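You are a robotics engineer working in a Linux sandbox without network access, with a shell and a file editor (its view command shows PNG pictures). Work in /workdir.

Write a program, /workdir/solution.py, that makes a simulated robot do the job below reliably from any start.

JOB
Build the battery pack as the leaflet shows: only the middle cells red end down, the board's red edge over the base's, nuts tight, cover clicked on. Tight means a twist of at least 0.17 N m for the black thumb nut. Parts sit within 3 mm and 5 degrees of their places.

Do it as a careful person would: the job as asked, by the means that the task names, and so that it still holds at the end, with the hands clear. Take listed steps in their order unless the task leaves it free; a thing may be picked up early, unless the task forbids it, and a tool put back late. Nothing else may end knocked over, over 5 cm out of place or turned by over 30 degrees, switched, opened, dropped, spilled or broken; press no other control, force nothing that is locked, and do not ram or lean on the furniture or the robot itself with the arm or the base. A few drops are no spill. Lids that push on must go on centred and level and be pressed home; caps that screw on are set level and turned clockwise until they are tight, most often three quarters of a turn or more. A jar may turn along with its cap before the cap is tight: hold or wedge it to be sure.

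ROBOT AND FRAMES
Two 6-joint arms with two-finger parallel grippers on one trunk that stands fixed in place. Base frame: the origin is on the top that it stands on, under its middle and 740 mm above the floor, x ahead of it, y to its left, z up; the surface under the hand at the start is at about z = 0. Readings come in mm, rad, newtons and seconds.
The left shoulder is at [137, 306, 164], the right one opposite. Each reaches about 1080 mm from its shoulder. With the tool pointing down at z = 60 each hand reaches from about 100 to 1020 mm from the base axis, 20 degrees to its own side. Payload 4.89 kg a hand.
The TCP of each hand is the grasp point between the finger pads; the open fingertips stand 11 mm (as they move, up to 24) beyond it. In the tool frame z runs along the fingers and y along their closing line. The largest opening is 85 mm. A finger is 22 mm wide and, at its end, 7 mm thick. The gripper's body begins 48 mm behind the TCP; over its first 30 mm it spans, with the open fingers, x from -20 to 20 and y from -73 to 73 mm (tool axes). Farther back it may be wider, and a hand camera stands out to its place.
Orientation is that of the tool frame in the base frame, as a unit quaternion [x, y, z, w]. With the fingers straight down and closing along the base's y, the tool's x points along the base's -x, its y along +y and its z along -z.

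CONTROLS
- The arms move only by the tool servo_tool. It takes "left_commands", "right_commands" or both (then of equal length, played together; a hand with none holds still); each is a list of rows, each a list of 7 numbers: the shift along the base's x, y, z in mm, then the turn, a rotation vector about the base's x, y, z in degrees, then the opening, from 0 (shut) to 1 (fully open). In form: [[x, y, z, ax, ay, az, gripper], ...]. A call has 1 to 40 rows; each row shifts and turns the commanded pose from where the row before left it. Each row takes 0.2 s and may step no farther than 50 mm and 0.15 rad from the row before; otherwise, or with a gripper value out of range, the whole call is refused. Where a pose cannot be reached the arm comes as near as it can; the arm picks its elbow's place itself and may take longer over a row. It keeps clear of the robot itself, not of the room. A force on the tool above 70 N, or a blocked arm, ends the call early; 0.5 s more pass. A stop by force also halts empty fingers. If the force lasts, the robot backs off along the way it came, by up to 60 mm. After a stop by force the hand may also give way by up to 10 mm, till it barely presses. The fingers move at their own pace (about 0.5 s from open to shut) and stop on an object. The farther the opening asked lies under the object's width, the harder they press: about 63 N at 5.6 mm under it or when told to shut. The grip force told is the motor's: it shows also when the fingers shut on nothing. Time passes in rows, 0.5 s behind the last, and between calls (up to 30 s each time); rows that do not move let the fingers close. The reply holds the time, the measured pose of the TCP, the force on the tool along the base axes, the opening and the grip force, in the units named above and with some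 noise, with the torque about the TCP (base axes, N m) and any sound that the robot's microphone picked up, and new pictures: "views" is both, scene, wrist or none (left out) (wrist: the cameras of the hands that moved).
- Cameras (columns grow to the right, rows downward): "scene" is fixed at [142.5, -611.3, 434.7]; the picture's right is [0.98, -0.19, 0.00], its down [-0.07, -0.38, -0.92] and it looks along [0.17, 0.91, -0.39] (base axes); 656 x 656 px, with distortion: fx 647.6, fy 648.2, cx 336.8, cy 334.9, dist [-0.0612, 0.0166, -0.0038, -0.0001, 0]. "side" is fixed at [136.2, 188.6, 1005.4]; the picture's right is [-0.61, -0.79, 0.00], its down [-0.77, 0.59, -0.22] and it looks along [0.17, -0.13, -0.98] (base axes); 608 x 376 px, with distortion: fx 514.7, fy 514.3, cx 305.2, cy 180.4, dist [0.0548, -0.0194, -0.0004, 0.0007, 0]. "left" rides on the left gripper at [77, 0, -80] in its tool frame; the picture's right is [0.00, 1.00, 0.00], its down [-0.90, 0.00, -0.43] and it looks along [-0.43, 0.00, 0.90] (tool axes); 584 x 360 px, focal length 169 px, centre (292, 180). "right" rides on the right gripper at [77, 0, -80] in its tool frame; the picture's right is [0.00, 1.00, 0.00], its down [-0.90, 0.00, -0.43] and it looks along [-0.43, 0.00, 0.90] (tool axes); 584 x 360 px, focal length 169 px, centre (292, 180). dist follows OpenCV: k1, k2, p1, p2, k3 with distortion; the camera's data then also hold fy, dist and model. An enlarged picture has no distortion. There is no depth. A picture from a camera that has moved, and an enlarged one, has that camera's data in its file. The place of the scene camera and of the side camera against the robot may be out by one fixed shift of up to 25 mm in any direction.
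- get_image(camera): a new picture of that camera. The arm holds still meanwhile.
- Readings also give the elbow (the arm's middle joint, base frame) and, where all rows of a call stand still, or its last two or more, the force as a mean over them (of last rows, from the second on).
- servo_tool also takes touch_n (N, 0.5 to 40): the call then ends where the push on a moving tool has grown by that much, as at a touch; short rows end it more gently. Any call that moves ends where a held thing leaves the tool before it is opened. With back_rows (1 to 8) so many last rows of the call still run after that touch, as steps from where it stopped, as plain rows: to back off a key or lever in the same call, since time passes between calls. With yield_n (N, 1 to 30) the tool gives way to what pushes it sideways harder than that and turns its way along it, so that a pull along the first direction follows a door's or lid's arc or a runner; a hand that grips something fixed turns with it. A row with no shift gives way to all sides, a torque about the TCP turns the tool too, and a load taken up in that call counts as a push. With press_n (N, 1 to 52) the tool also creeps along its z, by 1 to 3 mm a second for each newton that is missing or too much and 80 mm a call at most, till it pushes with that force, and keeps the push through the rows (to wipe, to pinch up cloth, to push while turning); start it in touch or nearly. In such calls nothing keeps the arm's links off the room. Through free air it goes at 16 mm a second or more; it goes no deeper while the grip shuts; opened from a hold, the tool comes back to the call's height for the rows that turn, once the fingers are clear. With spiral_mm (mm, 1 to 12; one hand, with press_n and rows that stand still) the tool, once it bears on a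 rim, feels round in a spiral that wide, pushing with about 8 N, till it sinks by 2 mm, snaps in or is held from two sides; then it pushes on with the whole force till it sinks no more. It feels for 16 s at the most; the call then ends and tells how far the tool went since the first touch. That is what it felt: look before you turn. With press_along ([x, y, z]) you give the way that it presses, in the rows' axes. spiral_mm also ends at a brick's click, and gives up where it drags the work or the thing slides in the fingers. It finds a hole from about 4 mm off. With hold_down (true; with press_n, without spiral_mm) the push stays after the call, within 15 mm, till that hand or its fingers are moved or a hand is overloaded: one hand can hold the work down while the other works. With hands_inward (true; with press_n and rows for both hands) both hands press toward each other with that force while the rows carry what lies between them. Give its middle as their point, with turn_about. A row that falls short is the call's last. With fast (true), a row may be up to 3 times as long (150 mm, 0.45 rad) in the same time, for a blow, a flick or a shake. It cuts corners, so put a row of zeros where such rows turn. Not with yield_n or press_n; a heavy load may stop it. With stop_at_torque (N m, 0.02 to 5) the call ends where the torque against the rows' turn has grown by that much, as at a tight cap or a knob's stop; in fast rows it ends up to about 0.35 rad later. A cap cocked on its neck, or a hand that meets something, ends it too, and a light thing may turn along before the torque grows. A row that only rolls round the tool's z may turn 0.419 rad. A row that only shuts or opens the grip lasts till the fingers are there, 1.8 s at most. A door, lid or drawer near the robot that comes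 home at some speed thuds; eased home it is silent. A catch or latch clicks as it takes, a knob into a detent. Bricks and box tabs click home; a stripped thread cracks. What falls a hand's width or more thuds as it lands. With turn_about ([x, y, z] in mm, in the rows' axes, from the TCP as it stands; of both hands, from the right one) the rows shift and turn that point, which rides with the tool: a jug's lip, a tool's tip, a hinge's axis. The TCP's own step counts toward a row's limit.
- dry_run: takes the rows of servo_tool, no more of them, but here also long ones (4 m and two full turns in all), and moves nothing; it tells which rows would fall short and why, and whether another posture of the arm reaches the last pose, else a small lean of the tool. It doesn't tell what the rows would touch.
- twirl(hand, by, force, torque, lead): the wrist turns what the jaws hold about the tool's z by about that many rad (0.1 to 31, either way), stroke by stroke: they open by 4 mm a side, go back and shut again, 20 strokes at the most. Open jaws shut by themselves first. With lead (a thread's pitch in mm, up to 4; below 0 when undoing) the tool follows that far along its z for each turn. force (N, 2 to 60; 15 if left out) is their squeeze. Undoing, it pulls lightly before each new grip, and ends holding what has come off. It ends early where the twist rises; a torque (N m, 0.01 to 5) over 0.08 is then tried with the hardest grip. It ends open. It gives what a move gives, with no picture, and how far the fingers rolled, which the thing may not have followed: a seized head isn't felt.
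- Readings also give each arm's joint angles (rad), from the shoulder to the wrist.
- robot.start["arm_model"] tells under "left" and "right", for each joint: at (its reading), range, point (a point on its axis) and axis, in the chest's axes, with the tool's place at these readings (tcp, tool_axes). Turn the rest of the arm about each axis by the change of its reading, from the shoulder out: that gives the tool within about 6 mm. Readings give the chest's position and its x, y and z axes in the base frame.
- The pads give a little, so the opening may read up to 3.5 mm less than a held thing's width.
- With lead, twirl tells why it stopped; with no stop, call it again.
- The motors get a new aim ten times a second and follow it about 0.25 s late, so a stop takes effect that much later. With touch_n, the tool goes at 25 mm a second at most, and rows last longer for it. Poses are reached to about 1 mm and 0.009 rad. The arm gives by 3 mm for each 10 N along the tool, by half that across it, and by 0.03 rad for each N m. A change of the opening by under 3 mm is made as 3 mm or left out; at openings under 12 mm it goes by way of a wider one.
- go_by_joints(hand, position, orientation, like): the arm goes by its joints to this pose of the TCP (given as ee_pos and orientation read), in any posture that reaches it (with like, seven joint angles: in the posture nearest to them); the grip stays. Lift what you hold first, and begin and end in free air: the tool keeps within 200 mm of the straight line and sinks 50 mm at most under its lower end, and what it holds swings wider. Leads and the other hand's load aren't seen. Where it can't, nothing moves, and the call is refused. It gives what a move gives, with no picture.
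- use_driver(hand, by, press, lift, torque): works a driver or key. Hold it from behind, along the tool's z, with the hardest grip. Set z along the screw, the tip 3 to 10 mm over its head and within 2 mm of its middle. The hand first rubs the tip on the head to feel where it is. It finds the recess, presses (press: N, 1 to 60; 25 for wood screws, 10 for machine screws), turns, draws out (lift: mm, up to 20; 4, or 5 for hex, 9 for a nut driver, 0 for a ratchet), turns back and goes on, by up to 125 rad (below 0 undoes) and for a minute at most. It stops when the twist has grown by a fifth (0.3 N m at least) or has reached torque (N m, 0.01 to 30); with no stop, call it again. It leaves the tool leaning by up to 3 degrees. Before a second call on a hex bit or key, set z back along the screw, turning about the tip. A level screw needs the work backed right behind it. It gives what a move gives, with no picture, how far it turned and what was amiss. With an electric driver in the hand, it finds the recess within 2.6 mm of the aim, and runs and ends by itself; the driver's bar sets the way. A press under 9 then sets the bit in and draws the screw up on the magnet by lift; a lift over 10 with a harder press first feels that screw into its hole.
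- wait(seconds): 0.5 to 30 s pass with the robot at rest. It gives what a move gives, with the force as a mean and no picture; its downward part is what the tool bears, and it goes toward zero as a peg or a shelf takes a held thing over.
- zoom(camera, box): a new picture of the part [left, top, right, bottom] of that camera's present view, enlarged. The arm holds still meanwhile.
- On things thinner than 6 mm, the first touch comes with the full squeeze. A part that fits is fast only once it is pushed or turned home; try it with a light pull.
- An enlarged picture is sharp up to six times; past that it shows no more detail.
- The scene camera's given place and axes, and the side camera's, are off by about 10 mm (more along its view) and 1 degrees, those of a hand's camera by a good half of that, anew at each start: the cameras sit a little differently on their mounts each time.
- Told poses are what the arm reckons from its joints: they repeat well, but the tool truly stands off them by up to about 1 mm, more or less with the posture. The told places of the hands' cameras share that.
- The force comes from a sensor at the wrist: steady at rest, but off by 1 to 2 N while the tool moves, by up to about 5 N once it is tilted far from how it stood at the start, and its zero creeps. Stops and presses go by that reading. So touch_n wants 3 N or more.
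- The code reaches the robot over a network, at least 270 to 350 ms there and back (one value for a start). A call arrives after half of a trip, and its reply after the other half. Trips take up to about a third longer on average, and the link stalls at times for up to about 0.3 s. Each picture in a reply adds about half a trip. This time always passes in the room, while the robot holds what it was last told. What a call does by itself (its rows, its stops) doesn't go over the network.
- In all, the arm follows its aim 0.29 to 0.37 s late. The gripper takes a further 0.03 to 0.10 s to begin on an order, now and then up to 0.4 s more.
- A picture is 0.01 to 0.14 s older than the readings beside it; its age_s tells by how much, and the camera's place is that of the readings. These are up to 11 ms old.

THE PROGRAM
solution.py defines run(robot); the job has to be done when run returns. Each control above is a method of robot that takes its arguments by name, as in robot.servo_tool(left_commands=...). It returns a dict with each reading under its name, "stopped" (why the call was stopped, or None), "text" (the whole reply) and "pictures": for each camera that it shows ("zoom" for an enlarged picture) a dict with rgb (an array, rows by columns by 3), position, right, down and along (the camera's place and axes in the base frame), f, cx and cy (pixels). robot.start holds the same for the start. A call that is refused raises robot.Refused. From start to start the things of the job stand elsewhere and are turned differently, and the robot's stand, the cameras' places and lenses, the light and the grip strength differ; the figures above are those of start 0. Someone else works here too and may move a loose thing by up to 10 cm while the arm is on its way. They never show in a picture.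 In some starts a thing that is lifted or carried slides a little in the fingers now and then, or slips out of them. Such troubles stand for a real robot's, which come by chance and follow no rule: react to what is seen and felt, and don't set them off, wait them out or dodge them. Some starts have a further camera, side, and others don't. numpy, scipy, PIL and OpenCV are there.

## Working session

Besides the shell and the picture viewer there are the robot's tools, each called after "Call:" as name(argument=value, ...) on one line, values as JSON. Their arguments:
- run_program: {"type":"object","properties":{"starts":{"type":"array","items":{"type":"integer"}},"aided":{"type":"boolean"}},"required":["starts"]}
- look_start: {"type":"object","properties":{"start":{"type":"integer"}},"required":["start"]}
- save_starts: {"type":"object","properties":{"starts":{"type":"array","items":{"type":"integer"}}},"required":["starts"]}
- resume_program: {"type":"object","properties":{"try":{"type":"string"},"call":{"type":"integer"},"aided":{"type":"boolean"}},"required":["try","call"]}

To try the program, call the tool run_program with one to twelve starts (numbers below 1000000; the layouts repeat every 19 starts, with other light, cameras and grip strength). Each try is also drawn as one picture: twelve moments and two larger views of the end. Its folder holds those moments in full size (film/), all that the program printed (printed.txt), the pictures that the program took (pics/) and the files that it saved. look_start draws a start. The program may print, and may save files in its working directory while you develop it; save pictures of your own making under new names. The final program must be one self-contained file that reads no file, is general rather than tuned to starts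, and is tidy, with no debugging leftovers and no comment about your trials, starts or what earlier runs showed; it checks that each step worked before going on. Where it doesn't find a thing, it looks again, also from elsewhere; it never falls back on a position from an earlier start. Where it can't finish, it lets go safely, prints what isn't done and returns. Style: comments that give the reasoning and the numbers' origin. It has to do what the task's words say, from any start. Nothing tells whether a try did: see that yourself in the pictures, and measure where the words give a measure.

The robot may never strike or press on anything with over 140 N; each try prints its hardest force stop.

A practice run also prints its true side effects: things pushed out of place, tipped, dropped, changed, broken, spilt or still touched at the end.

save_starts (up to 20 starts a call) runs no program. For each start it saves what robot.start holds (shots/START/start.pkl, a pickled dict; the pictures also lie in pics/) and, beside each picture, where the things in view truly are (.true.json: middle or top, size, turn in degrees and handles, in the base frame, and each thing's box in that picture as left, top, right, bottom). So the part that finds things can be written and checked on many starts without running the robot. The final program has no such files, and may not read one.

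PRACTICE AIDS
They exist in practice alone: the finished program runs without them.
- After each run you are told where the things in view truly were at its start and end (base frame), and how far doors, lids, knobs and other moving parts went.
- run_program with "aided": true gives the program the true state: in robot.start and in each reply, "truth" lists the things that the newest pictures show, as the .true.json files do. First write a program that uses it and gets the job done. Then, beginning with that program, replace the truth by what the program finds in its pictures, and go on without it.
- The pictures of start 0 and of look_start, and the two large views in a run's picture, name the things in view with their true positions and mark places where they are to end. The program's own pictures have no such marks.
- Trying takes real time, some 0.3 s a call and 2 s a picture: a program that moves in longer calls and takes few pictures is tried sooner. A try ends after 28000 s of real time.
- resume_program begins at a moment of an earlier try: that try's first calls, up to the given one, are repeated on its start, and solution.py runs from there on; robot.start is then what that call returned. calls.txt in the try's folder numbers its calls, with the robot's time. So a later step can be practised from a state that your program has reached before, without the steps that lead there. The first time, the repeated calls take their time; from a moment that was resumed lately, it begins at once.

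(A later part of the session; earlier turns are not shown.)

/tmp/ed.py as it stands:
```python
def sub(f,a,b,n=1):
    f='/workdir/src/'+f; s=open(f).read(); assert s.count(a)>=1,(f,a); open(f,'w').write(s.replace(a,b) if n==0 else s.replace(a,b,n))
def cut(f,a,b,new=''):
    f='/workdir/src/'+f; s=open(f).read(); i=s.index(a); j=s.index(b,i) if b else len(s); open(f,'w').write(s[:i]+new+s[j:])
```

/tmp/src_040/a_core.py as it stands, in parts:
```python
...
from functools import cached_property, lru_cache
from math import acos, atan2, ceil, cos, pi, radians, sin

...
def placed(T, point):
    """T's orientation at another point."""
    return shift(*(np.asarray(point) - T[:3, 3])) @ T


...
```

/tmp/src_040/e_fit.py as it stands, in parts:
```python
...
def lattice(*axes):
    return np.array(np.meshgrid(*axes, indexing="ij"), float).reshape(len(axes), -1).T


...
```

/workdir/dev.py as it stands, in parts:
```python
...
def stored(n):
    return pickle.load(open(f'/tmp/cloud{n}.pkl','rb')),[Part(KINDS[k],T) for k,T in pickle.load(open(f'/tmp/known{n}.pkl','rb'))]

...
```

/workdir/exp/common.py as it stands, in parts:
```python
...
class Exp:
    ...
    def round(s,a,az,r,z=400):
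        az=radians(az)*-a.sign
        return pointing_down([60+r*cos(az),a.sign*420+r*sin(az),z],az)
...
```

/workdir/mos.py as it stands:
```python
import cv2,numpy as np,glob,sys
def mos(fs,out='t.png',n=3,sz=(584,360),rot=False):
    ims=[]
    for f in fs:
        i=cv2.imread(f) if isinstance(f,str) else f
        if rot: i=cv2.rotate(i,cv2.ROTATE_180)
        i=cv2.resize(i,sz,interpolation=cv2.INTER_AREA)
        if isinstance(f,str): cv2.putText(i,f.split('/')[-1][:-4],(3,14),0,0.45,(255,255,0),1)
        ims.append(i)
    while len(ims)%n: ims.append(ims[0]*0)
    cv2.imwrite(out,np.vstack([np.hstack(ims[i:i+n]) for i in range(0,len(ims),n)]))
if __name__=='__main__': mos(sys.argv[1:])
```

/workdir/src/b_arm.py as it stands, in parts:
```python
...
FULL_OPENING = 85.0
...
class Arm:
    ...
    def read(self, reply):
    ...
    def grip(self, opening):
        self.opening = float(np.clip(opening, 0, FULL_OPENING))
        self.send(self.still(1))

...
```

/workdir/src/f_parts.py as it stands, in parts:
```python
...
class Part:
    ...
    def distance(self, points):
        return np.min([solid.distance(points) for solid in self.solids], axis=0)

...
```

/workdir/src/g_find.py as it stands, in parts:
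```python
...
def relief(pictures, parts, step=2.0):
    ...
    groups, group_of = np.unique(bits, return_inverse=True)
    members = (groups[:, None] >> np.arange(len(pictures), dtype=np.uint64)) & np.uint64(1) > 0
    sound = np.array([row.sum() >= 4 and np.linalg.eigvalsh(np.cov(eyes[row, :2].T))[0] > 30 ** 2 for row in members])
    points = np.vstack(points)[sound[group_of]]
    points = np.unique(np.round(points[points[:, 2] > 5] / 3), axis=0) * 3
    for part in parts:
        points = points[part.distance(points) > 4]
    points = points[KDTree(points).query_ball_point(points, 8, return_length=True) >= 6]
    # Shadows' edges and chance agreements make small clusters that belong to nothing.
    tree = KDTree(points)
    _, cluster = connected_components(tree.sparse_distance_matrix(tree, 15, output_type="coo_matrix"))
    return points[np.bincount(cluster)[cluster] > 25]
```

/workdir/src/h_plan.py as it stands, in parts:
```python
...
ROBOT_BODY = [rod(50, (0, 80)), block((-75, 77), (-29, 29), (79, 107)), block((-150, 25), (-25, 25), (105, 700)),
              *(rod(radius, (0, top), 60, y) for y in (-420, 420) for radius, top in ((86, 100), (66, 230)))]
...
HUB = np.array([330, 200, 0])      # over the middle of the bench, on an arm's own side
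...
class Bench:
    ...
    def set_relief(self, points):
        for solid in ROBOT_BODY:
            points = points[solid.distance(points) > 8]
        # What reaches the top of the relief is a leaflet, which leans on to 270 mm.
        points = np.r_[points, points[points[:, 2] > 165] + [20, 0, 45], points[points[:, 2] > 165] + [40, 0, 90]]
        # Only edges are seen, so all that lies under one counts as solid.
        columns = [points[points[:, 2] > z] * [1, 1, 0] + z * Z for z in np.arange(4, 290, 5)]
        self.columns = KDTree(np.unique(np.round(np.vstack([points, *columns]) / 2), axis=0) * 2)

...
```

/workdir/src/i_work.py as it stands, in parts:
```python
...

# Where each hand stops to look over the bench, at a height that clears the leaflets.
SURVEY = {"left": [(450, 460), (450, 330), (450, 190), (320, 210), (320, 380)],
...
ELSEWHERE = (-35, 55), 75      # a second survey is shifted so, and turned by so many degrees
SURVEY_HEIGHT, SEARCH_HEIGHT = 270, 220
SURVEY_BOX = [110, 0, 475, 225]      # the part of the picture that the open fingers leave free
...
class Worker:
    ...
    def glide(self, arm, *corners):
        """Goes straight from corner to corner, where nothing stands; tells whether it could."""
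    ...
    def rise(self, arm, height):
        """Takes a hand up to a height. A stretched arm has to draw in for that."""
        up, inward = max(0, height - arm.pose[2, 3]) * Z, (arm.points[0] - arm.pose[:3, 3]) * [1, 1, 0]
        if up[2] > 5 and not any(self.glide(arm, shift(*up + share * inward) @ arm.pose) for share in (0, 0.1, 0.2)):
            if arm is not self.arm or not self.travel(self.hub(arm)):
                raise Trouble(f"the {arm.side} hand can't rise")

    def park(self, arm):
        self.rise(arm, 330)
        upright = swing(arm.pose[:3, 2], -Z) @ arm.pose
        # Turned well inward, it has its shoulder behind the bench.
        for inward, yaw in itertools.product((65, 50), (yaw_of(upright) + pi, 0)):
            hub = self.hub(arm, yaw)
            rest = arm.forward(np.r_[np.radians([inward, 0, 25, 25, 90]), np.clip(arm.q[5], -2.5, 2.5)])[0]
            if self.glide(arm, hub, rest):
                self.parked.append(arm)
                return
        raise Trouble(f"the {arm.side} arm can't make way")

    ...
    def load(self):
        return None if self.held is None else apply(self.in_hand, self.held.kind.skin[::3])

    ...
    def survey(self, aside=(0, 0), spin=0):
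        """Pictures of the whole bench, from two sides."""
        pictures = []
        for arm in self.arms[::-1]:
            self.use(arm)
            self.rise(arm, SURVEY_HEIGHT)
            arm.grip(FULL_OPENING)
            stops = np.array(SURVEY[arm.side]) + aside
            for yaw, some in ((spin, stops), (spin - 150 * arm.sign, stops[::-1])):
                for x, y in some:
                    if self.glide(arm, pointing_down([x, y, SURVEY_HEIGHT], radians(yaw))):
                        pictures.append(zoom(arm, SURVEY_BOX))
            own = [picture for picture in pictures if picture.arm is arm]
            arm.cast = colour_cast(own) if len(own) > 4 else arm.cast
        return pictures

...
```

```bash
cd /workdir && for d in runs/04[0-5]_start*; do n=$(grep -c "slipped" $d/printed.txt); if [ "$n" != "0" ]; then echo "$d: $(grep slipped $d/printed.txt | sed 's/Trouble: the //; s/ has slipped out.*//' | tr '\n' ' ')"; fi; done; ls -d runs/04[0-5]_start* | wc -l; cat src/d_zhand.py; sed -n 1,75p src/d_shape.py
```

```text
runs/040_start4: the holder the module the module the module 
runs/041_start9: the cell 
runs/043_start16: the cell the cover the cover 
runs/044_start22: the cover 
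runs/044_start25: the cell the board 
runs/045_start26: the module the cover 
runs/045_start27: the nut the module 
runs/045_start29: the board 
32
# ---------------------------------------------------------------------------------------
# The gripper, in the tool frame
# ---------------------------------------------------------------------------------------

def fingertip(opening):
    """How far the fingertips stand beyond the TCP. They swing on links of 57 mm, which
    gives the stated 11 mm when open and about 24 mm when nearly shut."""
    return (57.15 ** 2 - (opening / 2 - 5) ** 2) ** 0.5 - 32.5


def link(a, b, half_width, half_thickness):
    """A box between two (y, z) points of the tool frame."""
    a, b = np.r_[0, a], np.r_[0, b]
    along = unit(b - a)
    return Solid(frame(X, np.cross(along, X), along, (a + b) / 2),
                 [half_width, half_thickness, norm(b - a) / 2 + half_thickness])


def finger_solids(opening):
    """The pads, their backing and the links, in the tool frame."""
    tip, inner, solids = fingertip(opening), opening / 2, []
    for s in (-1, 1):
        solids += [block((-11, 11), (s * inner, s * (inner + 7)), (tip - 38, tip)),
                   block((-8, 8), (s * (inner + 7), s * (inner + 13.5)), (tip - 38, tip - 6.5)),
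                   link((s * (inner + 8), tip - 45), (s * (inner + 26), tip - 51), 14, 7),
                   link((s * (inner + 26), tip - 51), (s * (56 + opening / 8), tip - 88 - opening / 7), 14, 8),
                   link((s * (inner + 8), tip - 45), (s * 13, -78), 19, 6.5)]
    return solids


def open_pads():
    """The edges of the fully open pads that the hand's own camera sees, in the tool frame:
    22 mm wide, 37.4 long and 6.7 thick, of which 1.6 are rubber, with corners rounded by 5."""
    shape, facing = Shape(1), unit(X - Z)
    for s in (-1, 1):
        for x, y in ((10.9, 44.07), (10.9, 49.2), (-10.9, 42.5)):
            shape.line((x, s * y, -25.4), (x, s * y, 6), facing)
        shape.line((-6, s * 42.5, 11), (6, s * 42.5, 11), facing)
        shape.line((-10, s * 42.5, -26.4), (10, s * 42.5, -26.4), facing)
        shape.line((10.9, s * 44, -26.4), (10.9, s * 48.5, -26.4), facing)
    return shape


CAMERA = np.array([77, 0, -80])
PALM = block((-20, 20), (-40, 40), (-105, -48))
HAND_BODY = [PALM, rod(39, (-200, -98)), block((-57, -28), (-19, 19), (-117, -70)),
             block((66, 103), (-14, 14), (-112, -74)), block((35, 75), (-6, 6), (-124, -92))]


# ---------------------------------------------------------------------------------------
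# Shapes: solids, the edges that they show, and spots of known colour
# ---------------------------------------------------------------------------------------

def spread(low, high, step):
    count = max(1, ceil((high - low) / step))
    return low + (np.arange(count) + 0.5) * (high - low) / count


class Solid:
    """A box, or a cylinder about its z, given by its middle's pose and half its size."""

    def __init__(self, T, half, is_round=False, slack=0.15):
        self.T, self.half, self.is_round = T, np.array(half, float), is_round
        self.slack = slack      # edges and marks that lie this deep in it still show

    def moved(self, T):
        return Solid(T @ self.T, self.half, self.is_round, self.slack)

    def distance(self, points):
        """Distance of points from the surface, below zero inside."""
        local = (points - self.T[:3, 3]) @ self.T[:3, :3]
        if self.is_round:
            over = np.c_[norm(local[:, :2], axis=1), abs(local[:, 2])] - self.half[1:]
        else:
            over = abs(local) - self.half
        return norm(np.maximum(over, 0), axis=1) + np.minimum(over.max(axis=1), 0)

    def hides(self, points, eye):
        """Which points lie behind the solid, or in it, as seen from the eye."""
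        half = np.maximum(self.half - self.slack, 0.05)
        start = (points - self.T[:3, 3]) @ self.T[:3, :3]
        ray = (eye - points) @ self.T[:3, :3]
        ray[abs(ray) < 1e-9] = 1e-9
        a, b = (-half - start) / ray, (half - start) / ray
        enter, leave = np.minimum(a, b), np.maximum(a, b)
        if self.is_round:
            square = (ray[:, :2] ** 2).sum(axis=1)
            nearest = -(start[:, :2] * ray[:, :2]).sum(axis=1) / square
            miss = start[:, :2] + nearest[:, None] * ray[:, :2]
            chord = (half[0] ** 2 - (miss ** 2).sum(axis=1)) / square
            chord = np.sign(chord) * np.sqrt(abs(chord))
            enter[:, :2], leave[:, :2] = (nearest - chord)[:, None], (nearest + chord)[:, None]
        return np.maximum(enter.max(axis=1), 0) < np.minimum(leave.min(axis=1), 1)

    def skin(self, step):
        """Points on the surface, its edges included, about a step apart."""
        lines = [np.linspace(-h, h, ceil(2 * h / step) + 1) for h in self.half]
        grid = np.array(np.meshgrid(*lines)).reshape(3, -1).T
        grid = grid[(abs(abs(grid) - self.half) < 1e-6).any(axis=1)]
        if self.is_round:
            grid[:, :2] = unit(grid[:, :2]) * abs(grid[:, :2]).max(axis=1, keepdims=True)
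        return apply(self.T, grid)


def block(x, y, z, slack=0.15):
    """A box from its three ranges."""
    ranges = np.sort([x, y, z], axis=1)
    return Solid(shift(*ranges.mean(axis=1)), np.ptp(ranges, axis=1) / 2, False, slack)


def rod(radius, z, x=0.0, y=0.0):
    return Solid(shift(x, y, np.mean(z)), [radius, radius, abs(z[1] - z[0]) / 2], True)


class Shape:
    """What a part looks like. `step` is the distance between the samples of its edges."""

    def __init__(self, step=3.0, is_round=False):
        self.step, self.is_round, self.solids = step, is_round, []
        # An edge sample: point, tangent and the normals of the two faces that meet there.
        self.edges, self.roundings = np.zeros((0, 4, 3)), np.zeros(0)
        # A sample of a cylinder's side: point on the axis and the axis.
        self.sides, self.radii = np.zeros((0, 2, 3)), np.zeros(0)
        # A spot: point and normal.
```

```bash
cd /workdir && cat dev.py; cat /tmp/p2.py; cat /tmp/ed.py; cat /tmp/sh.sh /tmp/lg.sh
```

```text
import glob,pickle,sys,numpy as np,cv2
exec(''.join(open(f).read() for f in sorted(glob.glob('/workdir/src/*.py'))))
from mos import mos
class FakeRobot:
    def __init__(s,start): s.start=start
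def load(run):
    d=pickle.load(open(glob.glob(f'/workdir/runs/{run}/data.pkl')[0],'rb'))
    arms={s:Arm(FakeRobot(d['start']),s) for s in('left','right')}
    pics=[]
    for x in d['data']:
        arms[x['side']].width=x['width'];p=Picture(arms[x['side']],x['pic']);p.tag=x['tag'];p.width=x['width'];p.said=x['pose'];pics.append(p)
    return arms,pics
np.set_printoptions(precision=2,suppress=True,linewidth=170)

def draw(p,items,k=1,others=()):
    im=cv2.resize(p.rgb[...,::-1],None,fx=k,fy=k,interpolation=cv2.INTER_CUBIC)
    for shape,T in items:
        m=EdgeMatch(p,shape,T,0.5,others)
        for u,f,o in zip(p.project(apply(T,m.local)),m.found,m.offsets):
            cv2.circle(im,tuple(int(v) for v in ((u+.5)*k-.5)*8),int(6*k**.5),(0,255,0) if f and abs(o)<1 else (255,0,255),-1,cv2.LINE_AA,3)
    return im
def ortho(p,T,xs,ys,s):
    x,y=np.meshgrid(np.arange(*xs,s),np.arange(*ys,s)[::-1])
    return sample(p.rgb,p.project(apply(T,np.dstack([x,y,0*x]))))[...,::-1].copy()
def dims(P,build,par,prior,rounds=4,reach=(2,1.2,.8,.5),fixed=(),each=False):
    par=dict(par);T=prior.T
    for rc in reach:
        T,sc=fit(P,build(**par),prior,(max(rc,1),rc),T=T)
        Ts=[fit([p],build(**par),Prior(T,[.3,.3,.1],[.1,.1,.2]),(rc,))[0] if each else T for p in P]
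        def cost(par):
            sh=build(**par);c=[]
            for p,t in zip(P,Ts):
                m=EdgeMatch(p,sh,t,rc);s=max(.6,.4*rc*m.px_per_mm)
                c.extend(np.where(m.found,1-1/(1+(m.offsets/s)**2),1))
            return np.mean(c)
        for k in par:
            if k in fixed: continue
            ds=np.linspace(-rc,rc,11);cs=np.array([cost({**par,k:par[k]+d}) for d in ds]);i=int(np.clip(cs.argmin(),2,8))
            a=np.polyfit(ds[i-2:i+3],cs[i-2:i+3],2);par[k]+=np.clip(-a[1]/2/a[0],ds[i-1],ds[i+1]) if a[0]>0 else ds[cs.argmin()]
    T,sc=fit(P,build(**par),prior,(.5,),T=T)
    print({k:round(float(v),2) for k,v in par.items()},'T',T[:3,3],np.degrees(rotvec_of(T)),'score %.2f'%sc)
    return par,T
import inspect
def defaults(f): return {k:v.default for k,v in inspect.signature(f).parameters.items()}

def survey_of(n):
    r=glob.glob(f'/workdir/runs/01[12]_start{n}')[0]
    arms,pics=load(r.split('/')[-1])
    cal=pickle.load(open(r+'/cal.pkl','rb'))
    for a in arms.values(): a.camera_error=cal[a.side]; a.cast=colour_cast([p for p in pics if p.arm is a])
    truth=list(pickle.load(open(r+'/data.pkl','rb'))['truth'].values())
    return arms,pics,truth

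import json
def file_pic(path):
    d=json.load(open(path+'.json'));d['rgb']=cv2.imread(path+'.png')[...,::-1].copy();return d

KINDS={k.name:k for k in NEEDED}
def crops(pics,kind,T,n=4,size=220,k=3):
    out=[]
    for p in best_views(pics,kind,apply(T,kind.blot))[0][:n]:
        im=draw(p,[(kind.shape,T)],k);c=p.project(apply(T,kind.middle))*k
        r=int(max(60,1.3*k*kind.radius*p.f/norm(T[:3,3]-p.camera[:3,3])))
        out.append(cv2.resize(cv2.getRectSubPix(im,(2*r,2*r),tuple(map(float,c))),(size,size),interpolation=cv2.INTER_AREA))
    return out+[np.zeros((size,size,3),np.uint8)]*(n-len(out))

def cloud_image(cl,known):
    im=np.zeros((700,1080,3),np.uint8)
    for p in known:
        for x,y,z in p.skin: im[int(np.clip(639-x,0,699)),int(np.clip(599-y,0,1079))]=140
    cl=cl[np.argsort(cl[:,2])];col=cv2.applyColorMap(np.uint8(np.clip(np.sqrt(cl[:,2]/200),0,1)*255)[:,None],cv2.COLORMAP_TURBO)[:,0]
    for (x,y,z),c in zip(cl,col): cv2.circle(im,(int(599-y),int(639-x)),2,tuple(map(int,c)),-1)
    return im
def stored(n):
    return pickle.load(open(f'/tmp/cloud{n}.pkl','rb')),[Part(KINDS[k],T) for k,T in pickle.load(open(f'/tmp/known{n}.pkl','rb'))]

class KeptArm: pass
def kept(path):
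    d=pickle.load(open(path,'rb'));a=KeptArm();a.camera_error=d['err'];a.cast=d.get('cast',0);a.width=d['width'];a.told_mount=inv(d['tool'])@d['told']
    T=d['told'];p=Picture(a,dict(rgb=d['rgb'],f=d['f'],cx=d['centre'][0]+.5,cy=d['centre'][1]+.5,right=T[:3,0],down=T[:3,1],along=T[:3,2],position=T[:3,3]))
    p.before,p.after,p.name=d['before'],d['after'],path.split('/')[-1][:-4];return p
def crop(p,point,r,items=(),size=500):
    c=p.project(point);rp=r*p.f/norm(point-p.camera[:3,3]);k=size/2/rp
    M=np.array([[k,0,size/2-k*c[0]],[0,k,size/2-k*c[1]]]);im=cv2.warpAffine(p.rgb[...,::-1].copy(),M,(size,size),flags=cv2.INTER_CUBIC)
    for shape,T in items:
        m=EdgeMatch(p,shape,T,0.5)
        for u,f,o in zip(p.project(apply(T,m.local)),m.found,m.offsets):
            cv2.circle(im,tuple(int(v) for v in (M@[*u,1])*8),12,(0,255,0) if f and abs(o)<1 else (255,0,255),-1,cv2.LINE_AA,3)
    return im

def ckpt(path):
    g=globals();d={'kind'+k.name:k for k in NEEDED};d.update({f'step{i}':s for i,s in enumerate(STEPS)})
    d.update({k:v for k,v in g.items() if isinstance(v,type)});d['robot']=None
    class U(pickle.Unpickler):
        def persistent_load(s,k): return d[k]
    return U(open(path,'rb')).load()[1]
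def bench_image(b,extra=()):
    im=cloud_image(b.bench.columns.data,b.bench.parts)
    for pts in extra:
        for x,y,z in pts: cv2.circle(im,(int(599-y),int(639-x)),1,(255,255,255) if z<60 else (255,0,255),-1)
    return im
import dev
from dev import *
import time,os
msgs=[]
dev.note=lambda *a:msgs.append(a)
def seg(a,b,n=8): return np.linspace(a,b,n)
def links(a,q):
    T,P,ax=a.forward(q);el=P[2]+ax[2]*((P[1]-P[2])@ax[2])
    return dict(foot=seg(P[0]*[1,1,0],P[0]),sh=seg(P[0],P[1]),up=seg(P[1],el,20),fore=seg(P[2],P[3],20),w1=seg(P[3],P[4]),w2=seg(P[4],P[5]),w3=seg(P[5],apply(T,-100*Z)),hand=seg(apply(T,-100*Z),T[:3,3]),cam=apply(T,[[85,0,-92]]))
TH={('hand','ssh'):102,('w2','sup'):141,('w3','ssh'):158,('w2','trunk0'):90,('hand','sup'):95,('w3','trunk0'):105,('w3','sup'):150,('cam','ssh'):105,('fore','oup'):262,('hand','ofoot'):113,('w3','ofoot'):153,('w2','oup'):132,('w1','osh'):178,('cam','ofoot'):115,('w1','trunk1'):60}
def model_ok(a,o,q):
    K=links(a,q);ob={'o'+k:v for k,v in o.items()};ob.update({'s'+k:v for k,v in K.items()});ob['trunk0']=seg([0,0,0],[0,0,100]);ob['trunk1']=seg([0,0,100],[0,0,300])
    return all(((K[k][:,None]-ob[n])**2).sum(2).min()>t*t for (k,n),t in TH.items())
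def setup(n):
    d=pickle.load(open(glob.glob(f'/workdir/runs/01[12]_start{n}/data.pkl')[0],'rb'));start=d['start'];del d
    cl,kn=stored(n)
    tree = KDTree(cl);_, c = connected_components(tree.sparse_distance_matrix(tree, 15, output_type="coo_matrix"));cl=cl[np.bincount(c)[c] > 25]
    b=Builder(FakeRobot(start));b.bench.parts=[Part(p.kind,p.kind.rested(p.pose)) for p in kn];kn=b.bench.parts;b.bench.set_relief(cl);b.pack=[p for p in kn if p.kind is BASE][0];b.cl=cl
    b.arm=b.arms[0];b.dry=0;b.line=[]
    def go(a,T): a.q=a.line(a.pose,a.q,T)[-1][1];a.pose=T
    for a,o in (b.arms,b.arms[::-1]):
        O=links(o,np.radians([50,0,25,25,90,0]))
        def clear(poses,a=a,O=O):
            b.dry+=1;q=a.q
            for T in poses:
                q=a.inverse(T,q)
                if q is None or not model_ok(a,O,q): return False
            return True
        a.clear_of_robot=clear;a.grip=lambda o,a=a:setattr(a,"opening",o)
        a.follow=lambda poses,mm=0,a=a:[go(a,T) for T in poses]
        go(a,b.hub(a))
    def use(a):
        if a is not b.arm: b.arm=a;a.pose=b.hub(a);a.q=a.inverse(a.pose,a.q_model);b.line.append('>'+a.side[0])
    b.use=use
    def take(part,pick): b.held=part;b.in_hand=inv(pick.grasp.T);b.arm.width=pick.grasp.width;return True
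    def set_down(put):
        ok=b.travel(put.above(HOVER));b.held.pose=put.pose;b.line.append(f'RELAY-{b.held.kind.name[:3]}{msgs[-1][4]}(p{msgs[-1][6]})@{put.pose[0,3]:.0f},{put.pose[1,3]:.0f}'+('' if ok else '!!'));b.held=None
    b.pick_up,b.set_down,b.check_hold=take,set_down,lambda:0
    return b
def play(b,until=16):
    line=b.line
    if hasattr(b,'place_base') and not b.done: 
        t0=time.time();b.place_base();line.append(f'[{time.time()-t0:.0f}s]')
    for step in STEPS[len(b.done):until]:
        t0=time.time();msgs.clear();b.dry=0
        try:
            put=b.fetch(b.loose(step.kind),b.pack.pose@step.place,step.entry+20);part=b.held
            if not b.travel(put.above(step.entry+40)): line.append('NOTRAVEL')
            m=msgs[-1];line.append(f'{m[1][:2]}'+(f'{m[4]}' if m[4] else '')+(f'(p{m[6]})' if m[6]<4 else '')+('A' if m[7].any() else '')+(f'(r{m[9]})' if m[9]<1.8 else ''))
        except Trouble as e:
            line.append('FAIL '+str(e));part=b.loose(step.kind)[0]
        if b.dry>8: line[-1]+=f'x{b.dry}'
        b.held=None;b.bench.parts.remove(part);b.done.append(step);b.pack.kind=pack_kind(b.done)
        if time.time()-t0>8: line[-1]+=f'[{time.time()-t0:.0f}s]'
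if os.environ.get('L'):
  for n in map(int,os.environ['L'].split()):
    T0=time.time();b=setup(19+n);play(b);print(n,f'{time.time()-T0:.0f}s',' '.join(b.line),flush=True)
def sub(f,a,b,n=1):
    f='/workdir/src/'+f; s=open(f).read(); assert s.count(a)>=1,(f,a); open(f,'w').write(s.replace(a,b) if n==0 else s.replace(a,b,n))
def cut(f,a,b,new=''):
    f='/workdir/src/'+f; s=open(f).read(); i=s.index(a); j=s.index(b,i) if b else len(s); open(f,'w').write(s[:i]+new+s[j:])
# usage: sh.sh run fromCheckpoint [lines]
f=/workdir/runs/$1/notes.txt; n=$(grep -n "CHECKPOINT $2" $f | cut -d: -f1); tail -n +$n $f | sed -E 's/ [0-9]+s w[0-9]+//; s/ \| head pan.*//; s/head pan.*//; s/  +/ /g' | cut -c1-140 | head -${3:-60}
# usage: lg.sh run from to
awk -v a=$2 -v b=$3 '$1>=a && $1<=b' /workdir/runs/$1/log.txt | grep -v -E " (zoom|dry_run) " | sed -E "s/ [0-9]+s w[0-9]+ servo_tool//; s/ \| head pan.*//; s/(right|left)_(commands|ee_pos|wrist_force|moment|grip_width)'?: //g; s/  +/ /g; s/; the commanded pose is now the measured one//; s/\(the readings are from after the stop\)//; s/'//g" | cut -c1-${4:-250}
```

```bash
cd /workdir && export OMP_NUM_THREADS=1 && cat > /tmp/a.py <<'E'
exec(open('dev.py').read())
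for n in range(19,38):
    cl,kn=stored(n)
    for s in ROBOT_BODY: cl=cl[s.distance(cl)>8]
    h=cl[cl[:,2]>70];t=KDTree(h);_,c=connected_components(t.sparse_distance_matrix(t,25,output_type='coo_matrix'))
    out=[]
    for k in np.unique(c):
        p=h[c==k]
        if len(p)>25:
            A=np.c_[p[:,2],p[:,1]-p[:,1].mean(),np.ones(len(p))];co=np.linalg.lstsq(A,p[:,0],rcond=None)[0]
            out.append(f'[{len(p)} x0 {np.median(p[:,0]-.577*p[:,2]):.0f} y {p[:,1].min():.0f}..{p[:,1].max():.0f} z{p[:,2].max():.0f} s{co[0]:.2f} t{co[1]:.2f}]')
    print(n-19,' '.join(out))
E
python - < /tmp/a.py
```

```text
0 [119 x0 254 y 570..597 z84 s-3.74 t0.28] [104 x0 449 y 456..504 z108 s0.56 t-0.06] [571 x0 519 y -474..-231 z108 s0.48 t0.01] [1287 x0 533 y -90..339 z99 s0.48 t-0.00]
1 [339 x0 255 y 513..597 z111 s-1.00 t0.91] [270 x0 447 y 402..486 z153 s0.60 t0.01] [280 x0 518 y -438..-282 z108 s0.58 t0.01] [1458 x0 533 y -138..288 z108 s0.48 t0.00]
2 [470 x0 254 y 513..597 z117 s-0.54 t0.94] [383 x0 447 y 402..513 z147 s0.59 t-0.00] [236 x0 517 y -438..-282 z108 s0.59 t0.01] [1434 x0 531 y -72..354 z99 s0.43 t0.00]
3 [395 x0 219 y 447..585 z123 s-0.60 t-0.01] [38 x0 278 y -444..-393 z153 s-0.00 t0.01] [39 x0 320 y 417..459 z192 s-0.42 t0.07] [54 x0 344 y -435..-357 z153 s-0.37 t0.03] [655 x0 398 y 348..552 z183 s0.60 t0.01] [640 x0 467 y -480..-333 z144 s0.55 t0.01] [1521 x0 482 y -186..6 z135 s0.52 t0.01] [1206 x0 483 y 18..228 z135 s0.54 t-0.00]
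4 [503 x0 255 y 513..597 z117 s-0.83 t0.85] [251 x0 447 y 402..495 z153 s0.58 t-0.01] [39 x0 447 y 441..471 z141 s0.21 t-0.12] [333 x0 517 y -438..-282 z108 s0.55 t0.01] [1532 x0 533 y -138..288 z99 s0.52 t0.00]
5 [137 x0 278 y -432..-411 z105 s-0.92 t-0.53] [66 x0 292 y -480..-459 z117 s0.21 t0.24] [31 x0 302 y 21..72 z75 s0.24 t-0.01] [26 x0 431 y 534..558 z87 s-1.82 t0.42] [786 x0 518 y -441..-132 z105 s0.53 t-0.00] [401 x0 519 y 324..441 z111 s0.56 t-0.03] [1332 x0 525 y 15..303 z117 s0.52 t-0.03]
6 [562 x0 253 y 519..600 z117 s-0.68 t0.69] [381 x0 447 y 402..507 z153 s0.58 t-0.02] [440 x0 518 y -456..-282 z111 s0.57 t0.01] [1921 x0 520 y -132..297 z117 s0.54 t0.01]
7 [517 x0 219 y 462..594 z123 s-0.80 t0.22] [35 x0 278 y -450..-399 z153 s-0.05 t-0.01] [1160 x0 398 y 351..567 z189 s0.58 t0.01] [711 x0 468 y -480..-333 z141 s0.57 t0.01] [3093 x0 482 y -186..240 z135 s0.54 t-0.00] [26 x0 553 y 111..144 z84 s-0.67 t-0.01]
8 [1020 x0 244 y 408..597 z141 s-0.33 t0.26] [1110 x0 448 y 303..516 z159 s0.57 t0.00] [43 x0 519 y -432..-381 z99 s0.52 t-0.06] [1349 x0 533 y -237..189 z105 s0.50 t0.00]
9 [317 x0 261 y 513..597 z117 s-1.08 t0.82] [316 x0 448 y 402..492 z153 s0.60 t-0.02] [219 x0 516 y -438..-282 z108 s0.57 t0.01] [1761 x0 523 y -114..312 z111 s0.50 t-0.04]
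10 [445 x0 234 y 516..600 z123 s-1.26 t0.71] [628 x0 398 y 402..597 z165 s0.59 t0.01] [892 x0 468 y -474..-282 z141 s0.57 t0.00] [1296 x0 483 y -138..57 z135 s0.56 t-0.00] [1308 x0 483 y 69..288 z141 s0.56 t-0.00]
11 [49 x0 243 y -480..-465 z99 s-0.93 t-0.75] [92 x0 227 y -438..-411 z105 s-0.28 t-0.20] [63 x0 399 y 555..585 z105 s0.54 t-0.11] [2096 x0 468 y -480..-132 z144 s0.56 t0.00] [2899 x0 483 y 12..438 z135 s0.55 t-0.00]
12 [125 x0 219 y 564..597 z81 s-4.34 t0.65] [437 x0 398 y 453..597 z141 s0.51 t-0.01] [1552 x0 467 y -480..-231 z147 s0.45 t0.04] [3237 x0 482 y -90..339 z141 s0.56 t0.00]
13 [56 x0 209 y 513..579 z75 s0.45 t0.38] [790 x0 258 y 462..597 z132 s-0.70 t0.52] [570 x0 447 y 354..480 z147 s0.59 t-0.01] [40 x0 487 y 135..156 z87 s-0.34 t0.06] [224 x0 519 y -462..-333 z105 s0.63 t0.00] [1319 x0 534 y -186..240 z108 s0.44 t0.00]
14 [1069 x0 261 y 414..597 z132 s-0.48 t0.34] [1144 x0 446 y 303..501 z153 s0.54 t-0.00] [32 x0 431 y -36..45 z156 s-0.54 t0.01] [75 x0 518 y -426..-381 z99 s0.56 t-0.07] [1738 x0 517 y -237..195 z108 s0.52 t0.01]
15 [374 x0 262 y 513..597 z117 s-0.92 t0.82] [243 x0 447 y 402..483 z147 s0.58 t-0.01] [295 x0 517 y -438..-282 z108 s0.56 t0.01] [1793 x0 520 y -165..261 z108 s0.51 t-0.01]
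16 [588 x0 255 y 516..597 z117 s-0.78 t0.88] [26 x0 293 y 519..543 z147 s-0.21 t0.02] [431 x0 447 y 402..510 z159 s0.59 t-0.01] [264 x0 517 y -435..-282 z99 s0.63 t-0.00] [1671 x0 533 y -138..288 z108 s0.53 t0.00]
17 [291 x0 247 y 531..597 z117 s-0.64 t0.85] [275 x0 449 y 405..489 z156 s0.57 t-0.03] [349 x0 519 y -447..-282 z108 s0.56 t0.01] [1300 x0 534 y -138..288 z120 s0.28 t0.00]
18 [610 x0 257 y 513..597 z117 s-0.67 t0.71] [400 x0 447 y 402..513 z153 s0.60 t-0.02] [345 x0 518 y -438..-282 z111 s0.57 t0.00] [1424 x0 537 y -135..294 z99 s0.48 t-0.00]
```

View /workdir/start0/pics/000_scene.png

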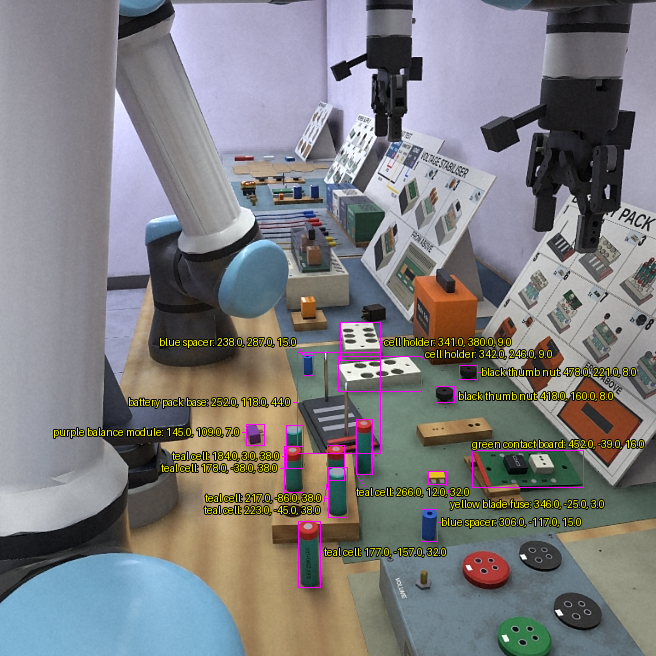

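```bash
cd /workdir && export OMP_NUM_THREADS=1 && cp -r src /tmp/src_045 && cat > /tmp/a.py <<'E'
exec(open('/tmp/ed.py').read())
sub('g_find.py','''    # Shadows' edges and chance agreements make small clusters that belong to nothing.
    tree = KDTree(points)
    _, cluster = connected_components(tree.sparse_distance_matrix(tree, 15, output_type="coo_matrix"))
    return points[np.bincount(cluster)[cluster] > 25]
''','''    return np.vstack([points[:0], *clusters(points, 15)])


def clusters(points, gap):
    """The groups of points that hang together. Shadows' edges and chance agreements make
    small ones, which belong to nothing."""
    tree = KDTree(points)
    count, numbers = connected_components(tree.sparse_distance_matrix(tree, gap, output_type="coo_matrix"))
    return [points[numbers == number] for number in range(count) if np.sum(numbers == number) > 25]


def leaflets(points):
    """Points all over the leaflets, of which the relief holds only the lower parts. They face
    the robot, lean back by 30 degrees and are 265 mm high."""
    sheets, slope = [], tan(radians(30))
    for x, y, z in (cluster.T for cluster in clusters(points[points[:, 2] > 70], 25)):
        foot = np.median(x - slope * z)
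        if z.max() > 82 and np.mean(abs(x - slope * z - foot) < 5) > 0.7:
            # The outer ones go on beyond what was surveyed.
            ends = (-700 if y.min() < -400 else y.min() - 8), (800 if y.max() > 450 else y.max() + 14)
            sheet = lattice([foot - 3], np.arange(*ends, 6), np.arange(60, 271, 6))
            sheets.append(sheet + np.outer(slope * sheet[:, 2], X))
    return sheets
''')
sub('a_core.py','radians, sin','radians, sin, tan')
cut('h_plan.py','        # What reaches the top of the relief is a leaflet','        # Only edges are seen')
sub('h_plan.py','np.vstack([points, *columns])','np.vstack([points, *columns, *leaflets(points)])')
sub('h_plan.py','np.arange(4, 290, 5)','np.arange(4, 200, 5)')
sub('i_work.py','''            self.rise(arm, SURVEY_HEIGHT)
            arm.grip(FULL_OPENING)
            stops =''','''            self.rise(arm, CLEAR_HEIGHT)      # it may start from behind a leaflet
            self.glide(arm, placed(arm.pose, HUB * [1, arm.sign, 1] + CLEAR_HEIGHT * Z))
            arm.grip(FULL_OPENING)
            stops =''')
sub('i_work.py','self.rise(arm, 330)','self.rise(arm, CLEAR_HEIGHT)')
sub('i_work.py','SURVEY_HEIGHT, SEARCH_HEIGHT = 270, 220','CLEAR_HEIGHT, SURVEY_HEIGHT, SEARCH_HEIGHT = 330, 270, 220')
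sub('i_work.py','# Where each hand stops to look over the bench, at a height that clears the leaflets.','# Where each hand stops to look over the bench.')
E
python - < /tmp/a.py; cat > /tmp/a.py <<'E'
exec(open('dev.py').read())
for n in range(19,38):
    cl,kn=stored(n)
    for s in ROBOT_BODY: cl=cl[s.distance(cl)>8]
    d=pickle.load(open(glob.glob(f'/workdir/runs/01[12]_start{n}/data.pkl')[0],'rb'))['start']
    print(n-19,[(int(s[:,0].min()-.577*60),int(s[:,1].min()),int(s[:,1].max())) for s in leaflets(cl)],np.round(d['left_ee_pos']),np.round(d['right_ee_pos']))
E
python - < /tmp/a.py; grep -n "def lattice" -A4 src/*.py
```

```text
0 [(445, 448, 796), (515, -700, -220), (529, -98, 352)] [491. 571. 280.] [473.  43. 282.]
1 [(444, 394, 796), (514, -700, -274), (529, -146, 298)] [527. 408. 370.] [ 549. -116.  291.]
2 [(444, 394, 796), (513, -700, -274), (527, -80, 364)] [586. 539. 303.] [559. -51. 280.]
3 [(274, -700, -382), (340, -700, -346), (464, -700, -322), (479, -194, 16)] [536. 163. 361.] [ 545. -333.  315.]
4 [(443, 394, 796), (444, 433, 799), (513, -700, -274), (529, -146, 298)] [601. 333. 353.] [ 515. -224.  316.]
5 [(514, -700, -124), (516, 316, 454), (522, 7, 313)] [447. 648. 305.] [475.   8. 328.]
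6 [(444, 394, 796), (514, -700, -274), (516, -140, 310)] [548. 404. 318.] [ 549. -118.  289.]
7 [(275, -700, -388), (394, 343, 799), (464, -700, -322), (478, -194, 250)] [549. 114. 338.] [ 558. -444.  300.]
8 [(445, 295, 799), (515, -700, -370), (529, -245, 199)] [546. 131. 347.] [ 517. -220.  279.]
9 [(445, 394, 796), (513, -700, -274)] [568. 329. 296.] [ 622. -265.  335.]
10 [(394, 394, 796), (464, -700, -274), (479, -146, 70), (479, 61, 301)] [642. 365. 280.] [ 533. -174.  372.]
11 [(395, 547, 799), (464, -700, -124), (479, 4, 448)] [465. 525. 315.] [465.  93. 286.]
12 [(394, 445, 799), (464, -700, -220), (478, -98, 352)] [635. 432. 269.] [ 597. -168.  294.]
13 [(444, 346, 796), (515, -700, -322), (531, -194, 250)] [567. 196. 290.] [ 581. -211.  310.]
14 [(443, 295, 799), (427, -44, 58), (514, -700, -370), (514, -245, 205)] [561.   4. 334.] [ 526. -404.  372.]
15 [(444, 394, 796), (513, -700, -274), (516, -173, 271)] [661. 402. 318.] [ 631. -164.  282.]
16 [(290, 511, 799), (444, 394, 796), (514, -700, -274), (529, -146, 298)] [582. 388. 348.] [ 516. -219.  271.]
17 [(446, 397, 799), (516, -700, -274), (531, -146, 298)] [543. 142. 325.] [ 656. -456.  294.]
18 [(444, 394, 796), (514, -700, -274), (533, -143, 307)] [628. 279. 340.] [ 530. -184.  349.]
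src/e_fit.py:56:def lattice(*axes):
src/e_fit.py-57-    return np.array(np.meshgrid(*axes, indexing="ij"), float).reshape(len(axes), -1).T
src/e_fit.py-58-
src/e_fit.py-59-
src/e_fit.py-60-class EdgeMatch:
```

```bash
cd /workdir && export OMP_NUM_THREADS=1 && cat > /tmp/a.py <<'E'
exec(open('dev.py').read())
for n in range(19,38):
    cl,kn=stored(n)
    for s in ROBOT_BODY: cl=cl[s.distance(cl)>8]
    out=[]
    for x,y,z in (c.T for c in clusters(cl[cl[:,2]>70],25)):
        f=x-.577*z; foot=np.median(f); on=abs(f-foot)<6
        if on.any(): out.append(f'[{foot:.0f} {on.mean():.2f} {on.sum()} z{z[on].min():.0f}-{z[on].max():.0f} y{y[on].min():.0f}..{y[on].max():.0f}]')
    print(n-19,''.join(out))
E
python - < /tmp/a.py
```

```text
0 [254 0.04 5 z75-75 y579..582][449 0.98 102 z72-108 y456..504][519 0.96 548 z72-108 y-474..-231][533 0.95 1227 z72-99 y-90..339]
1 [255 0.08 28 z72-93 y531..555][447 0.94 255 z72-153 y402..486][518 0.96 269 z72-108 y-438..-282][533 0.96 1397 z72-105 y-138..288]
2 [254 0.13 59 z72-105 y531..564][447 0.97 373 z72-147 y402..513][517 0.99 233 z72-108 y-438..-282][531 0.93 1337 z72-99 y-72..354]
3 [219 0.05 18 z72-87 y447..510][278 1.00 38 z147-153 y-444..-393][320 0.51 20 z180-189 y420..456][344 0.80 43 z147-153 y-435..-357][398 0.61 401 z72-177 y348..552][467 0.97 624 z72-144 y-480..-333][482 0.92 1405 z72-135 y-186..6][483 0.75 902 z72-132 y18..228]
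4 [255 0.11 53 z72-105 y528..585][447 1.00 250 z72-153 y402..495][447 0.97 38 z129-141 y441..471][517 0.98 328 z72-108 y-438..-282][533 0.96 1467 z72-99 y-138..288]
5 [278 0.35 48 z81-105 y-432..-411][302 1.00 31 z72-75 y21..72][431 0.19 5 z75-81 y534..540][518 0.97 765 z72-105 y-441..-132][519 0.94 376 z72-111 y324..441][525 0.88 1171 z72-117 y15..303]
6 [253 0.12 65 z72-105 y531..576][447 0.97 369 z72-153 y402..507][518 0.99 434 z72-111 y-456..-282][520 0.94 1798 z72-117 y-132..297]
7 [219 0.01 7 z72-75 y483..489][278 1.00 35 z144-153 y-450..-399][398 0.94 1089 z72-189 y351..567][468 0.99 705 z72-141 y-480..-333][482 0.95 2953 z72-135 y-186..240][553 0.62 16 z81-84 y111..141]
8 [244 0.13 137 z72-117 y414..549][448 0.99 1094 z72-159 y303..516][519 1.00 43 z72-99 y-432..-381][533 0.96 1289 z72-105 y-237..189]
9 [261 0.13 40 z72-93 y534..561][448 0.95 299 z72-153 y402..492][516 0.99 217 z72-108 y-438..-282][523 0.63 1106 z72-111 y-111..312]
10 [234 0.10 43 z72-75 y534..597][398 0.95 597 z72-165 y402..597][468 0.98 875 z72-141 y-474..-282][483 0.98 1272 z72-135 y-138..57][483 0.95 1243 z72-141 y69..288]
11 [243 0.12 6 z72-75 y-468..-465][227 0.41 38 z81-105 y-432..-414][399 0.97 61 z72-105 y555..585][468 0.97 2040 z72-144 y-480..-132][483 0.97 2803 z72-135 y12..438]
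12 [219 0.12 15 z72-75 y582..591][398 0.90 392 z72-141 y453..597][467 0.95 1468 z72-147 y-480..-231][482 0.95 3090 z72-141 y-90..339]
13 [209 0.48 27 z72-75 y558..579][258 0.11 84 z72-105 y465..528][447 0.99 563 z72-147 y354..480][487 0.68 27 z72-87 y135..156][519 1.00 223 z72-105 y-462..-333][534 0.91 1197 z72-99 y-186..240]
14 [261 0.07 76 z72-99 y429..561][446 0.97 1108 z72-153 y303..501][431 1.00 32 z153-156 y-36..45][518 1.00 75 z72-99 y-426..-381][517 0.94 1634 z72-108 y-237..195]
15 [262 0.07 27 z72-87 y531..558][447 0.98 239 z72-147 y402..483][517 0.96 284 z72-108 y-438..-282][520 0.91 1639 z72-108 y-165..261]
16 [255 0.11 65 z72-108 y528..588][293 1.00 26 z141-147 y519..543][447 0.97 418 z72-159 y402..510][517 0.99 261 z72-99 y-435..-282][533 0.97 1615 z72-108 y-138..288]
17 [247 0.12 35 z72-111 y531..564][449 1.00 275 z72-156 y405..489][519 0.90 314 z72-108 y-447..-282][534 0.83 1084 z72-105 y-138..288]
18 [257 0.15 94 z72-105 y531..576][447 0.98 393 z72-153 y402..513][518 1.00 345 z72-111 y-438..-282][537 0.94 1339 z72-99 y-135..294]
```

```bash
cd /workdir && export OMP_NUM_THREADS=1 && cat > /tmp/a.py <<'E'
exec(open('/tmp/ed.py').read())
sub('g_find.py','''        if z.max() > 82 and np.mean(abs(x - slope * z - foot) < 5) > 0.7:
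''','''        on = abs(x - slope * z - foot) < 7
        if on.mean() > 0.55 and z[on].min() < 78 and z[on].max() > 90:
''')
E
python - < /tmp/a.py; cat > /tmp/a.py <<'E'
exec(open('dev.py').read())
for n in range(19,38):
    cl,kn=stored(n)
    for s in ROBOT_BODY: cl=cl[s.distance(cl)>8]
    print(n-19,[(int(s[:,0].min()-.577*60),int(s[:,1].min()),int(s[:,1].max())) for s in leaflets(cl)])
E
python - < /tmp/a.py; (L="0 1 2 3 4 5 6 7 8 9" python - < /tmp/p2.py > /tmp/p2a.txt 2>&1 &) ; L="10 11 12 13 14 15 16 17 18" timeout 570 python - < /tmp/p2.py > /tmp/p2b.txt 2>&1; cat /tmp/p2a.txt /tmp/p2b.txt | cut -c1-330
```

```text
0 [(445, 448, 796), (515, -700, -220), (529, -98, 352)]
1 [(444, 394, 796), (514, -700, -274), (529, -146, 298)]
2 [(444, 394, 796), (513, -700, -274), (527, -80, 364)]
3 [(394, 340, 796), (464, -700, -322), (479, -194, 16), (480, 10, 238)]
4 [(443, 394, 796), (513, -700, -274), (529, -146, 298)]
5 [(514, -700, -124), (516, 316, 454), (522, 7, 313)]
6 [(444, 394, 796), (514, -700, -274), (516, -140, 310)]
7 [(394, 343, 799), (464, -700, -322), (478, -194, 250)]
8 [(445, 295, 799), (515, -700, -370), (529, -245, 199)]
9 [(445, 394, 796), (513, -700, -274), (520, -122, 322)]
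10 [(394, 394, 796), (464, -700, -274), (479, -146, 70), (479, 61, 301)]
11 [(395, 547, 799), (464, -700, -124), (479, 4, 448)]
12 [(394, 445, 799), (464, -700, -220), (478, -98, 352)]
13 [(444, 346, 796), (515, -700, -322), (531, -194, 250)]
14 [(443, 295, 799), (514, -700, -370), (514, -245, 205)]
15 [(444, 394, 796), (513, -700, -274), (516, -173, 271)]
16 [(444, 394, 796), (514, -700, -274), (529, -146, 298)]
17 [(446, 397, 799), (516, -700, -274), (531, -146, 298)]
18 [(444, 394, 796), (514, -700, -274), (533, -143, 307)]
0 49s [3s] ho ce[9s] ce ce ce ce ce sp sp ho bo nu RELAY-nut20(p11.5)@390,190 nux12 fu55 RELAY-mod90(p11.5)@347,270 mo45x12 >l co
1 54s RELAY-bas0(p11.5)@236,112 [4s] ho ce[10s] ce[9s] ce ce ce ce sp sp ho bo nu nu fu35 RELAY-mod45(p10.2)@316,276 >l mo35x14 co
2 52s [3s] ho ce[10s] ce[10s] ce ce ce ce sp sp ho bo nu nu fu35 mo45 co
3 53s [3s] ho ce[11s] ce[10s] ce ce ce ce sp sp ho bo nu nu fu35 mo45 co
4 75s [2s] ho ce[11s] ce[9s] ce ce ce ce sp sp >l ho bo nu nu RELAY-fus108(p11.1)@293,264 >r RELAY-fus90(p11.5)@293,264 fu55x32[18s] >l RELAY-mod130(p11.5)@150,-147 mo45x16 co
5 82s [2s] RELAY-hol25(p11.3)@150,-60 hox24[10s] ce[12s] ce[11s] ce[8s] ce ce ce sp sp RELAY-cov25(p11.5)@160,-30 hox12 bo nu nu >l fu35(p2.7)x16 RELAY-cov0(p11.5)@330,270 RELAY-mod90(p11.5)@160,57 >r mo45x23[12s] co
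6 73s RELAY-bas0(p11.5)@263,64 [5s] ho ce[10s] ce[9s] ce ce ce RELAY-cel45(p11.5)@150,-170 cex12 sp sp ho bo nu nu RELAY-fus90(p3.1)@276,260 fu35x12 RELAY-cov0(p11.5)@310,250 RELAY-mod90(p6.7)@144,234 >l mo55x18[15s] co
7 82s RELAY-bas0(p8.5)@180,34 [5s] ho ce[11s] ce[9s] ce ce ce ce sp sp ho bo(p3.9) nu nu fu35 RELAY-mod108(p9.8)@160,237 >l mo45x12 RELAY-cov75(p11.5)@290,140 cox23[26s]
10 48s [3s] ho ce[10s] ce[8s] ce ce ce ce sp sp ho bo nu nu fu55(p3.5) mo45 co
11 89s [2s] ho ce[9s] ce[8s] ce ce ce ce sp sp RELAY-hol25(p3.2)@150,130 hox12 bo nu nu fu45 >l RELAY-mod135(p11.5)@420,80 RELAY-mod135(p11.5)@400,263 mo55x40[35s] RELAY-cov75(p8.9)@430,-60 cox13
12 65s [3s] ho ce[11s] ce[9s] ce ce ce RELAY-cel45(p11.1)@220,270 cex12 sp sp ho bo nu nu RELAY-cov0(p11.5)@400,180 >l fu35x16 >r RELAY-mod130(p3.2)@426,-134 mo55x16 co
13 57s RELAY-bas0(p11.5)@257,63 [6s] ho ce[10s] ce[9s] ce[8s] ce ce ce sp sp ho bo nu nu(p3.3) fu55 >l mo45 co
14 57s [3s] ho ce[12s] ce[11s] ce ce ce ce sp sp ho bo nu RELAY-nut20(p6.9)@150,180 nux12 fu45 mo45 co
15 51s [2s] ho ce[11s] ce ce ce ce ce sp sp ho bo nu RELAY-nut20(p7.5)@300,270 nux12 RELAY-fus90(p11.5)@336,197 fu45x17 RELAY-mod108(p9.3)@300,277 mo45x12 co
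16 59s [2s] ho ce[11s] ce[11s] ce ce ce ce sp sp RELAY-hol25(p6.7)@160,240 hox12 bo nu nu fu55 RELAY-mod90(p11.3)@150,237 mo55x14 co
17 55s RELAY-bas0(p11.5)@273,54 [5s] ho ce[10s] ce ce ce ce ce sp sp ho bo nu nu RELAY-fus90(p11.5)@147,206 fu45x12 >l mo55 co
18 57s [2s] ho ce[10s] ce[10s] ce ce ce ce sp sp ho bo nu nu(p3.4) RELAY-fus108(p8.3)@346,217 fu45x17 mo45 co
```

```bash
cd /workdir && tail -2 /tmp/p2a.txt | cut -c1-330; for d in runs/04[0-5]_start*; do grep -h -B3 -A1 "slipped" $d/notes.txt | grep -E "gripped|found|slipped" | sed -E "s/ w[0-9]+//; s/  +/ /g; s/^/$(basename $d) /" | cut -c1-150 | grep -v gripped; done
```

```text
6 73s RELAY-bas0(p11.5)@263,64 [5s] ho ce[10s] ce[9s] ce ce ce RELAY-cel45(p11.5)@150,-170 cex12 sp sp ho bo nu nu RELAY-fus90(p3.1)@276,260 fu35x12 RELAY-cov0(p11.5)@310,250 RELAY-mod90(p6.7)@144,234 >l mo55x18[15s] co
7 82s RELAY-bas0(p8.5)@180,34 [5s] ho ce[11s] ce[9s] ce ce ce ce sp sp ho bo(p3.9) nu nu fu35 RELAY-mod108(p9.8)@160,237 >l mo45x12 RELAY-cov75(p11.5)@290,140 cox23[26s]grep: runs/042_start0/notes.txt: No such file or directory
```

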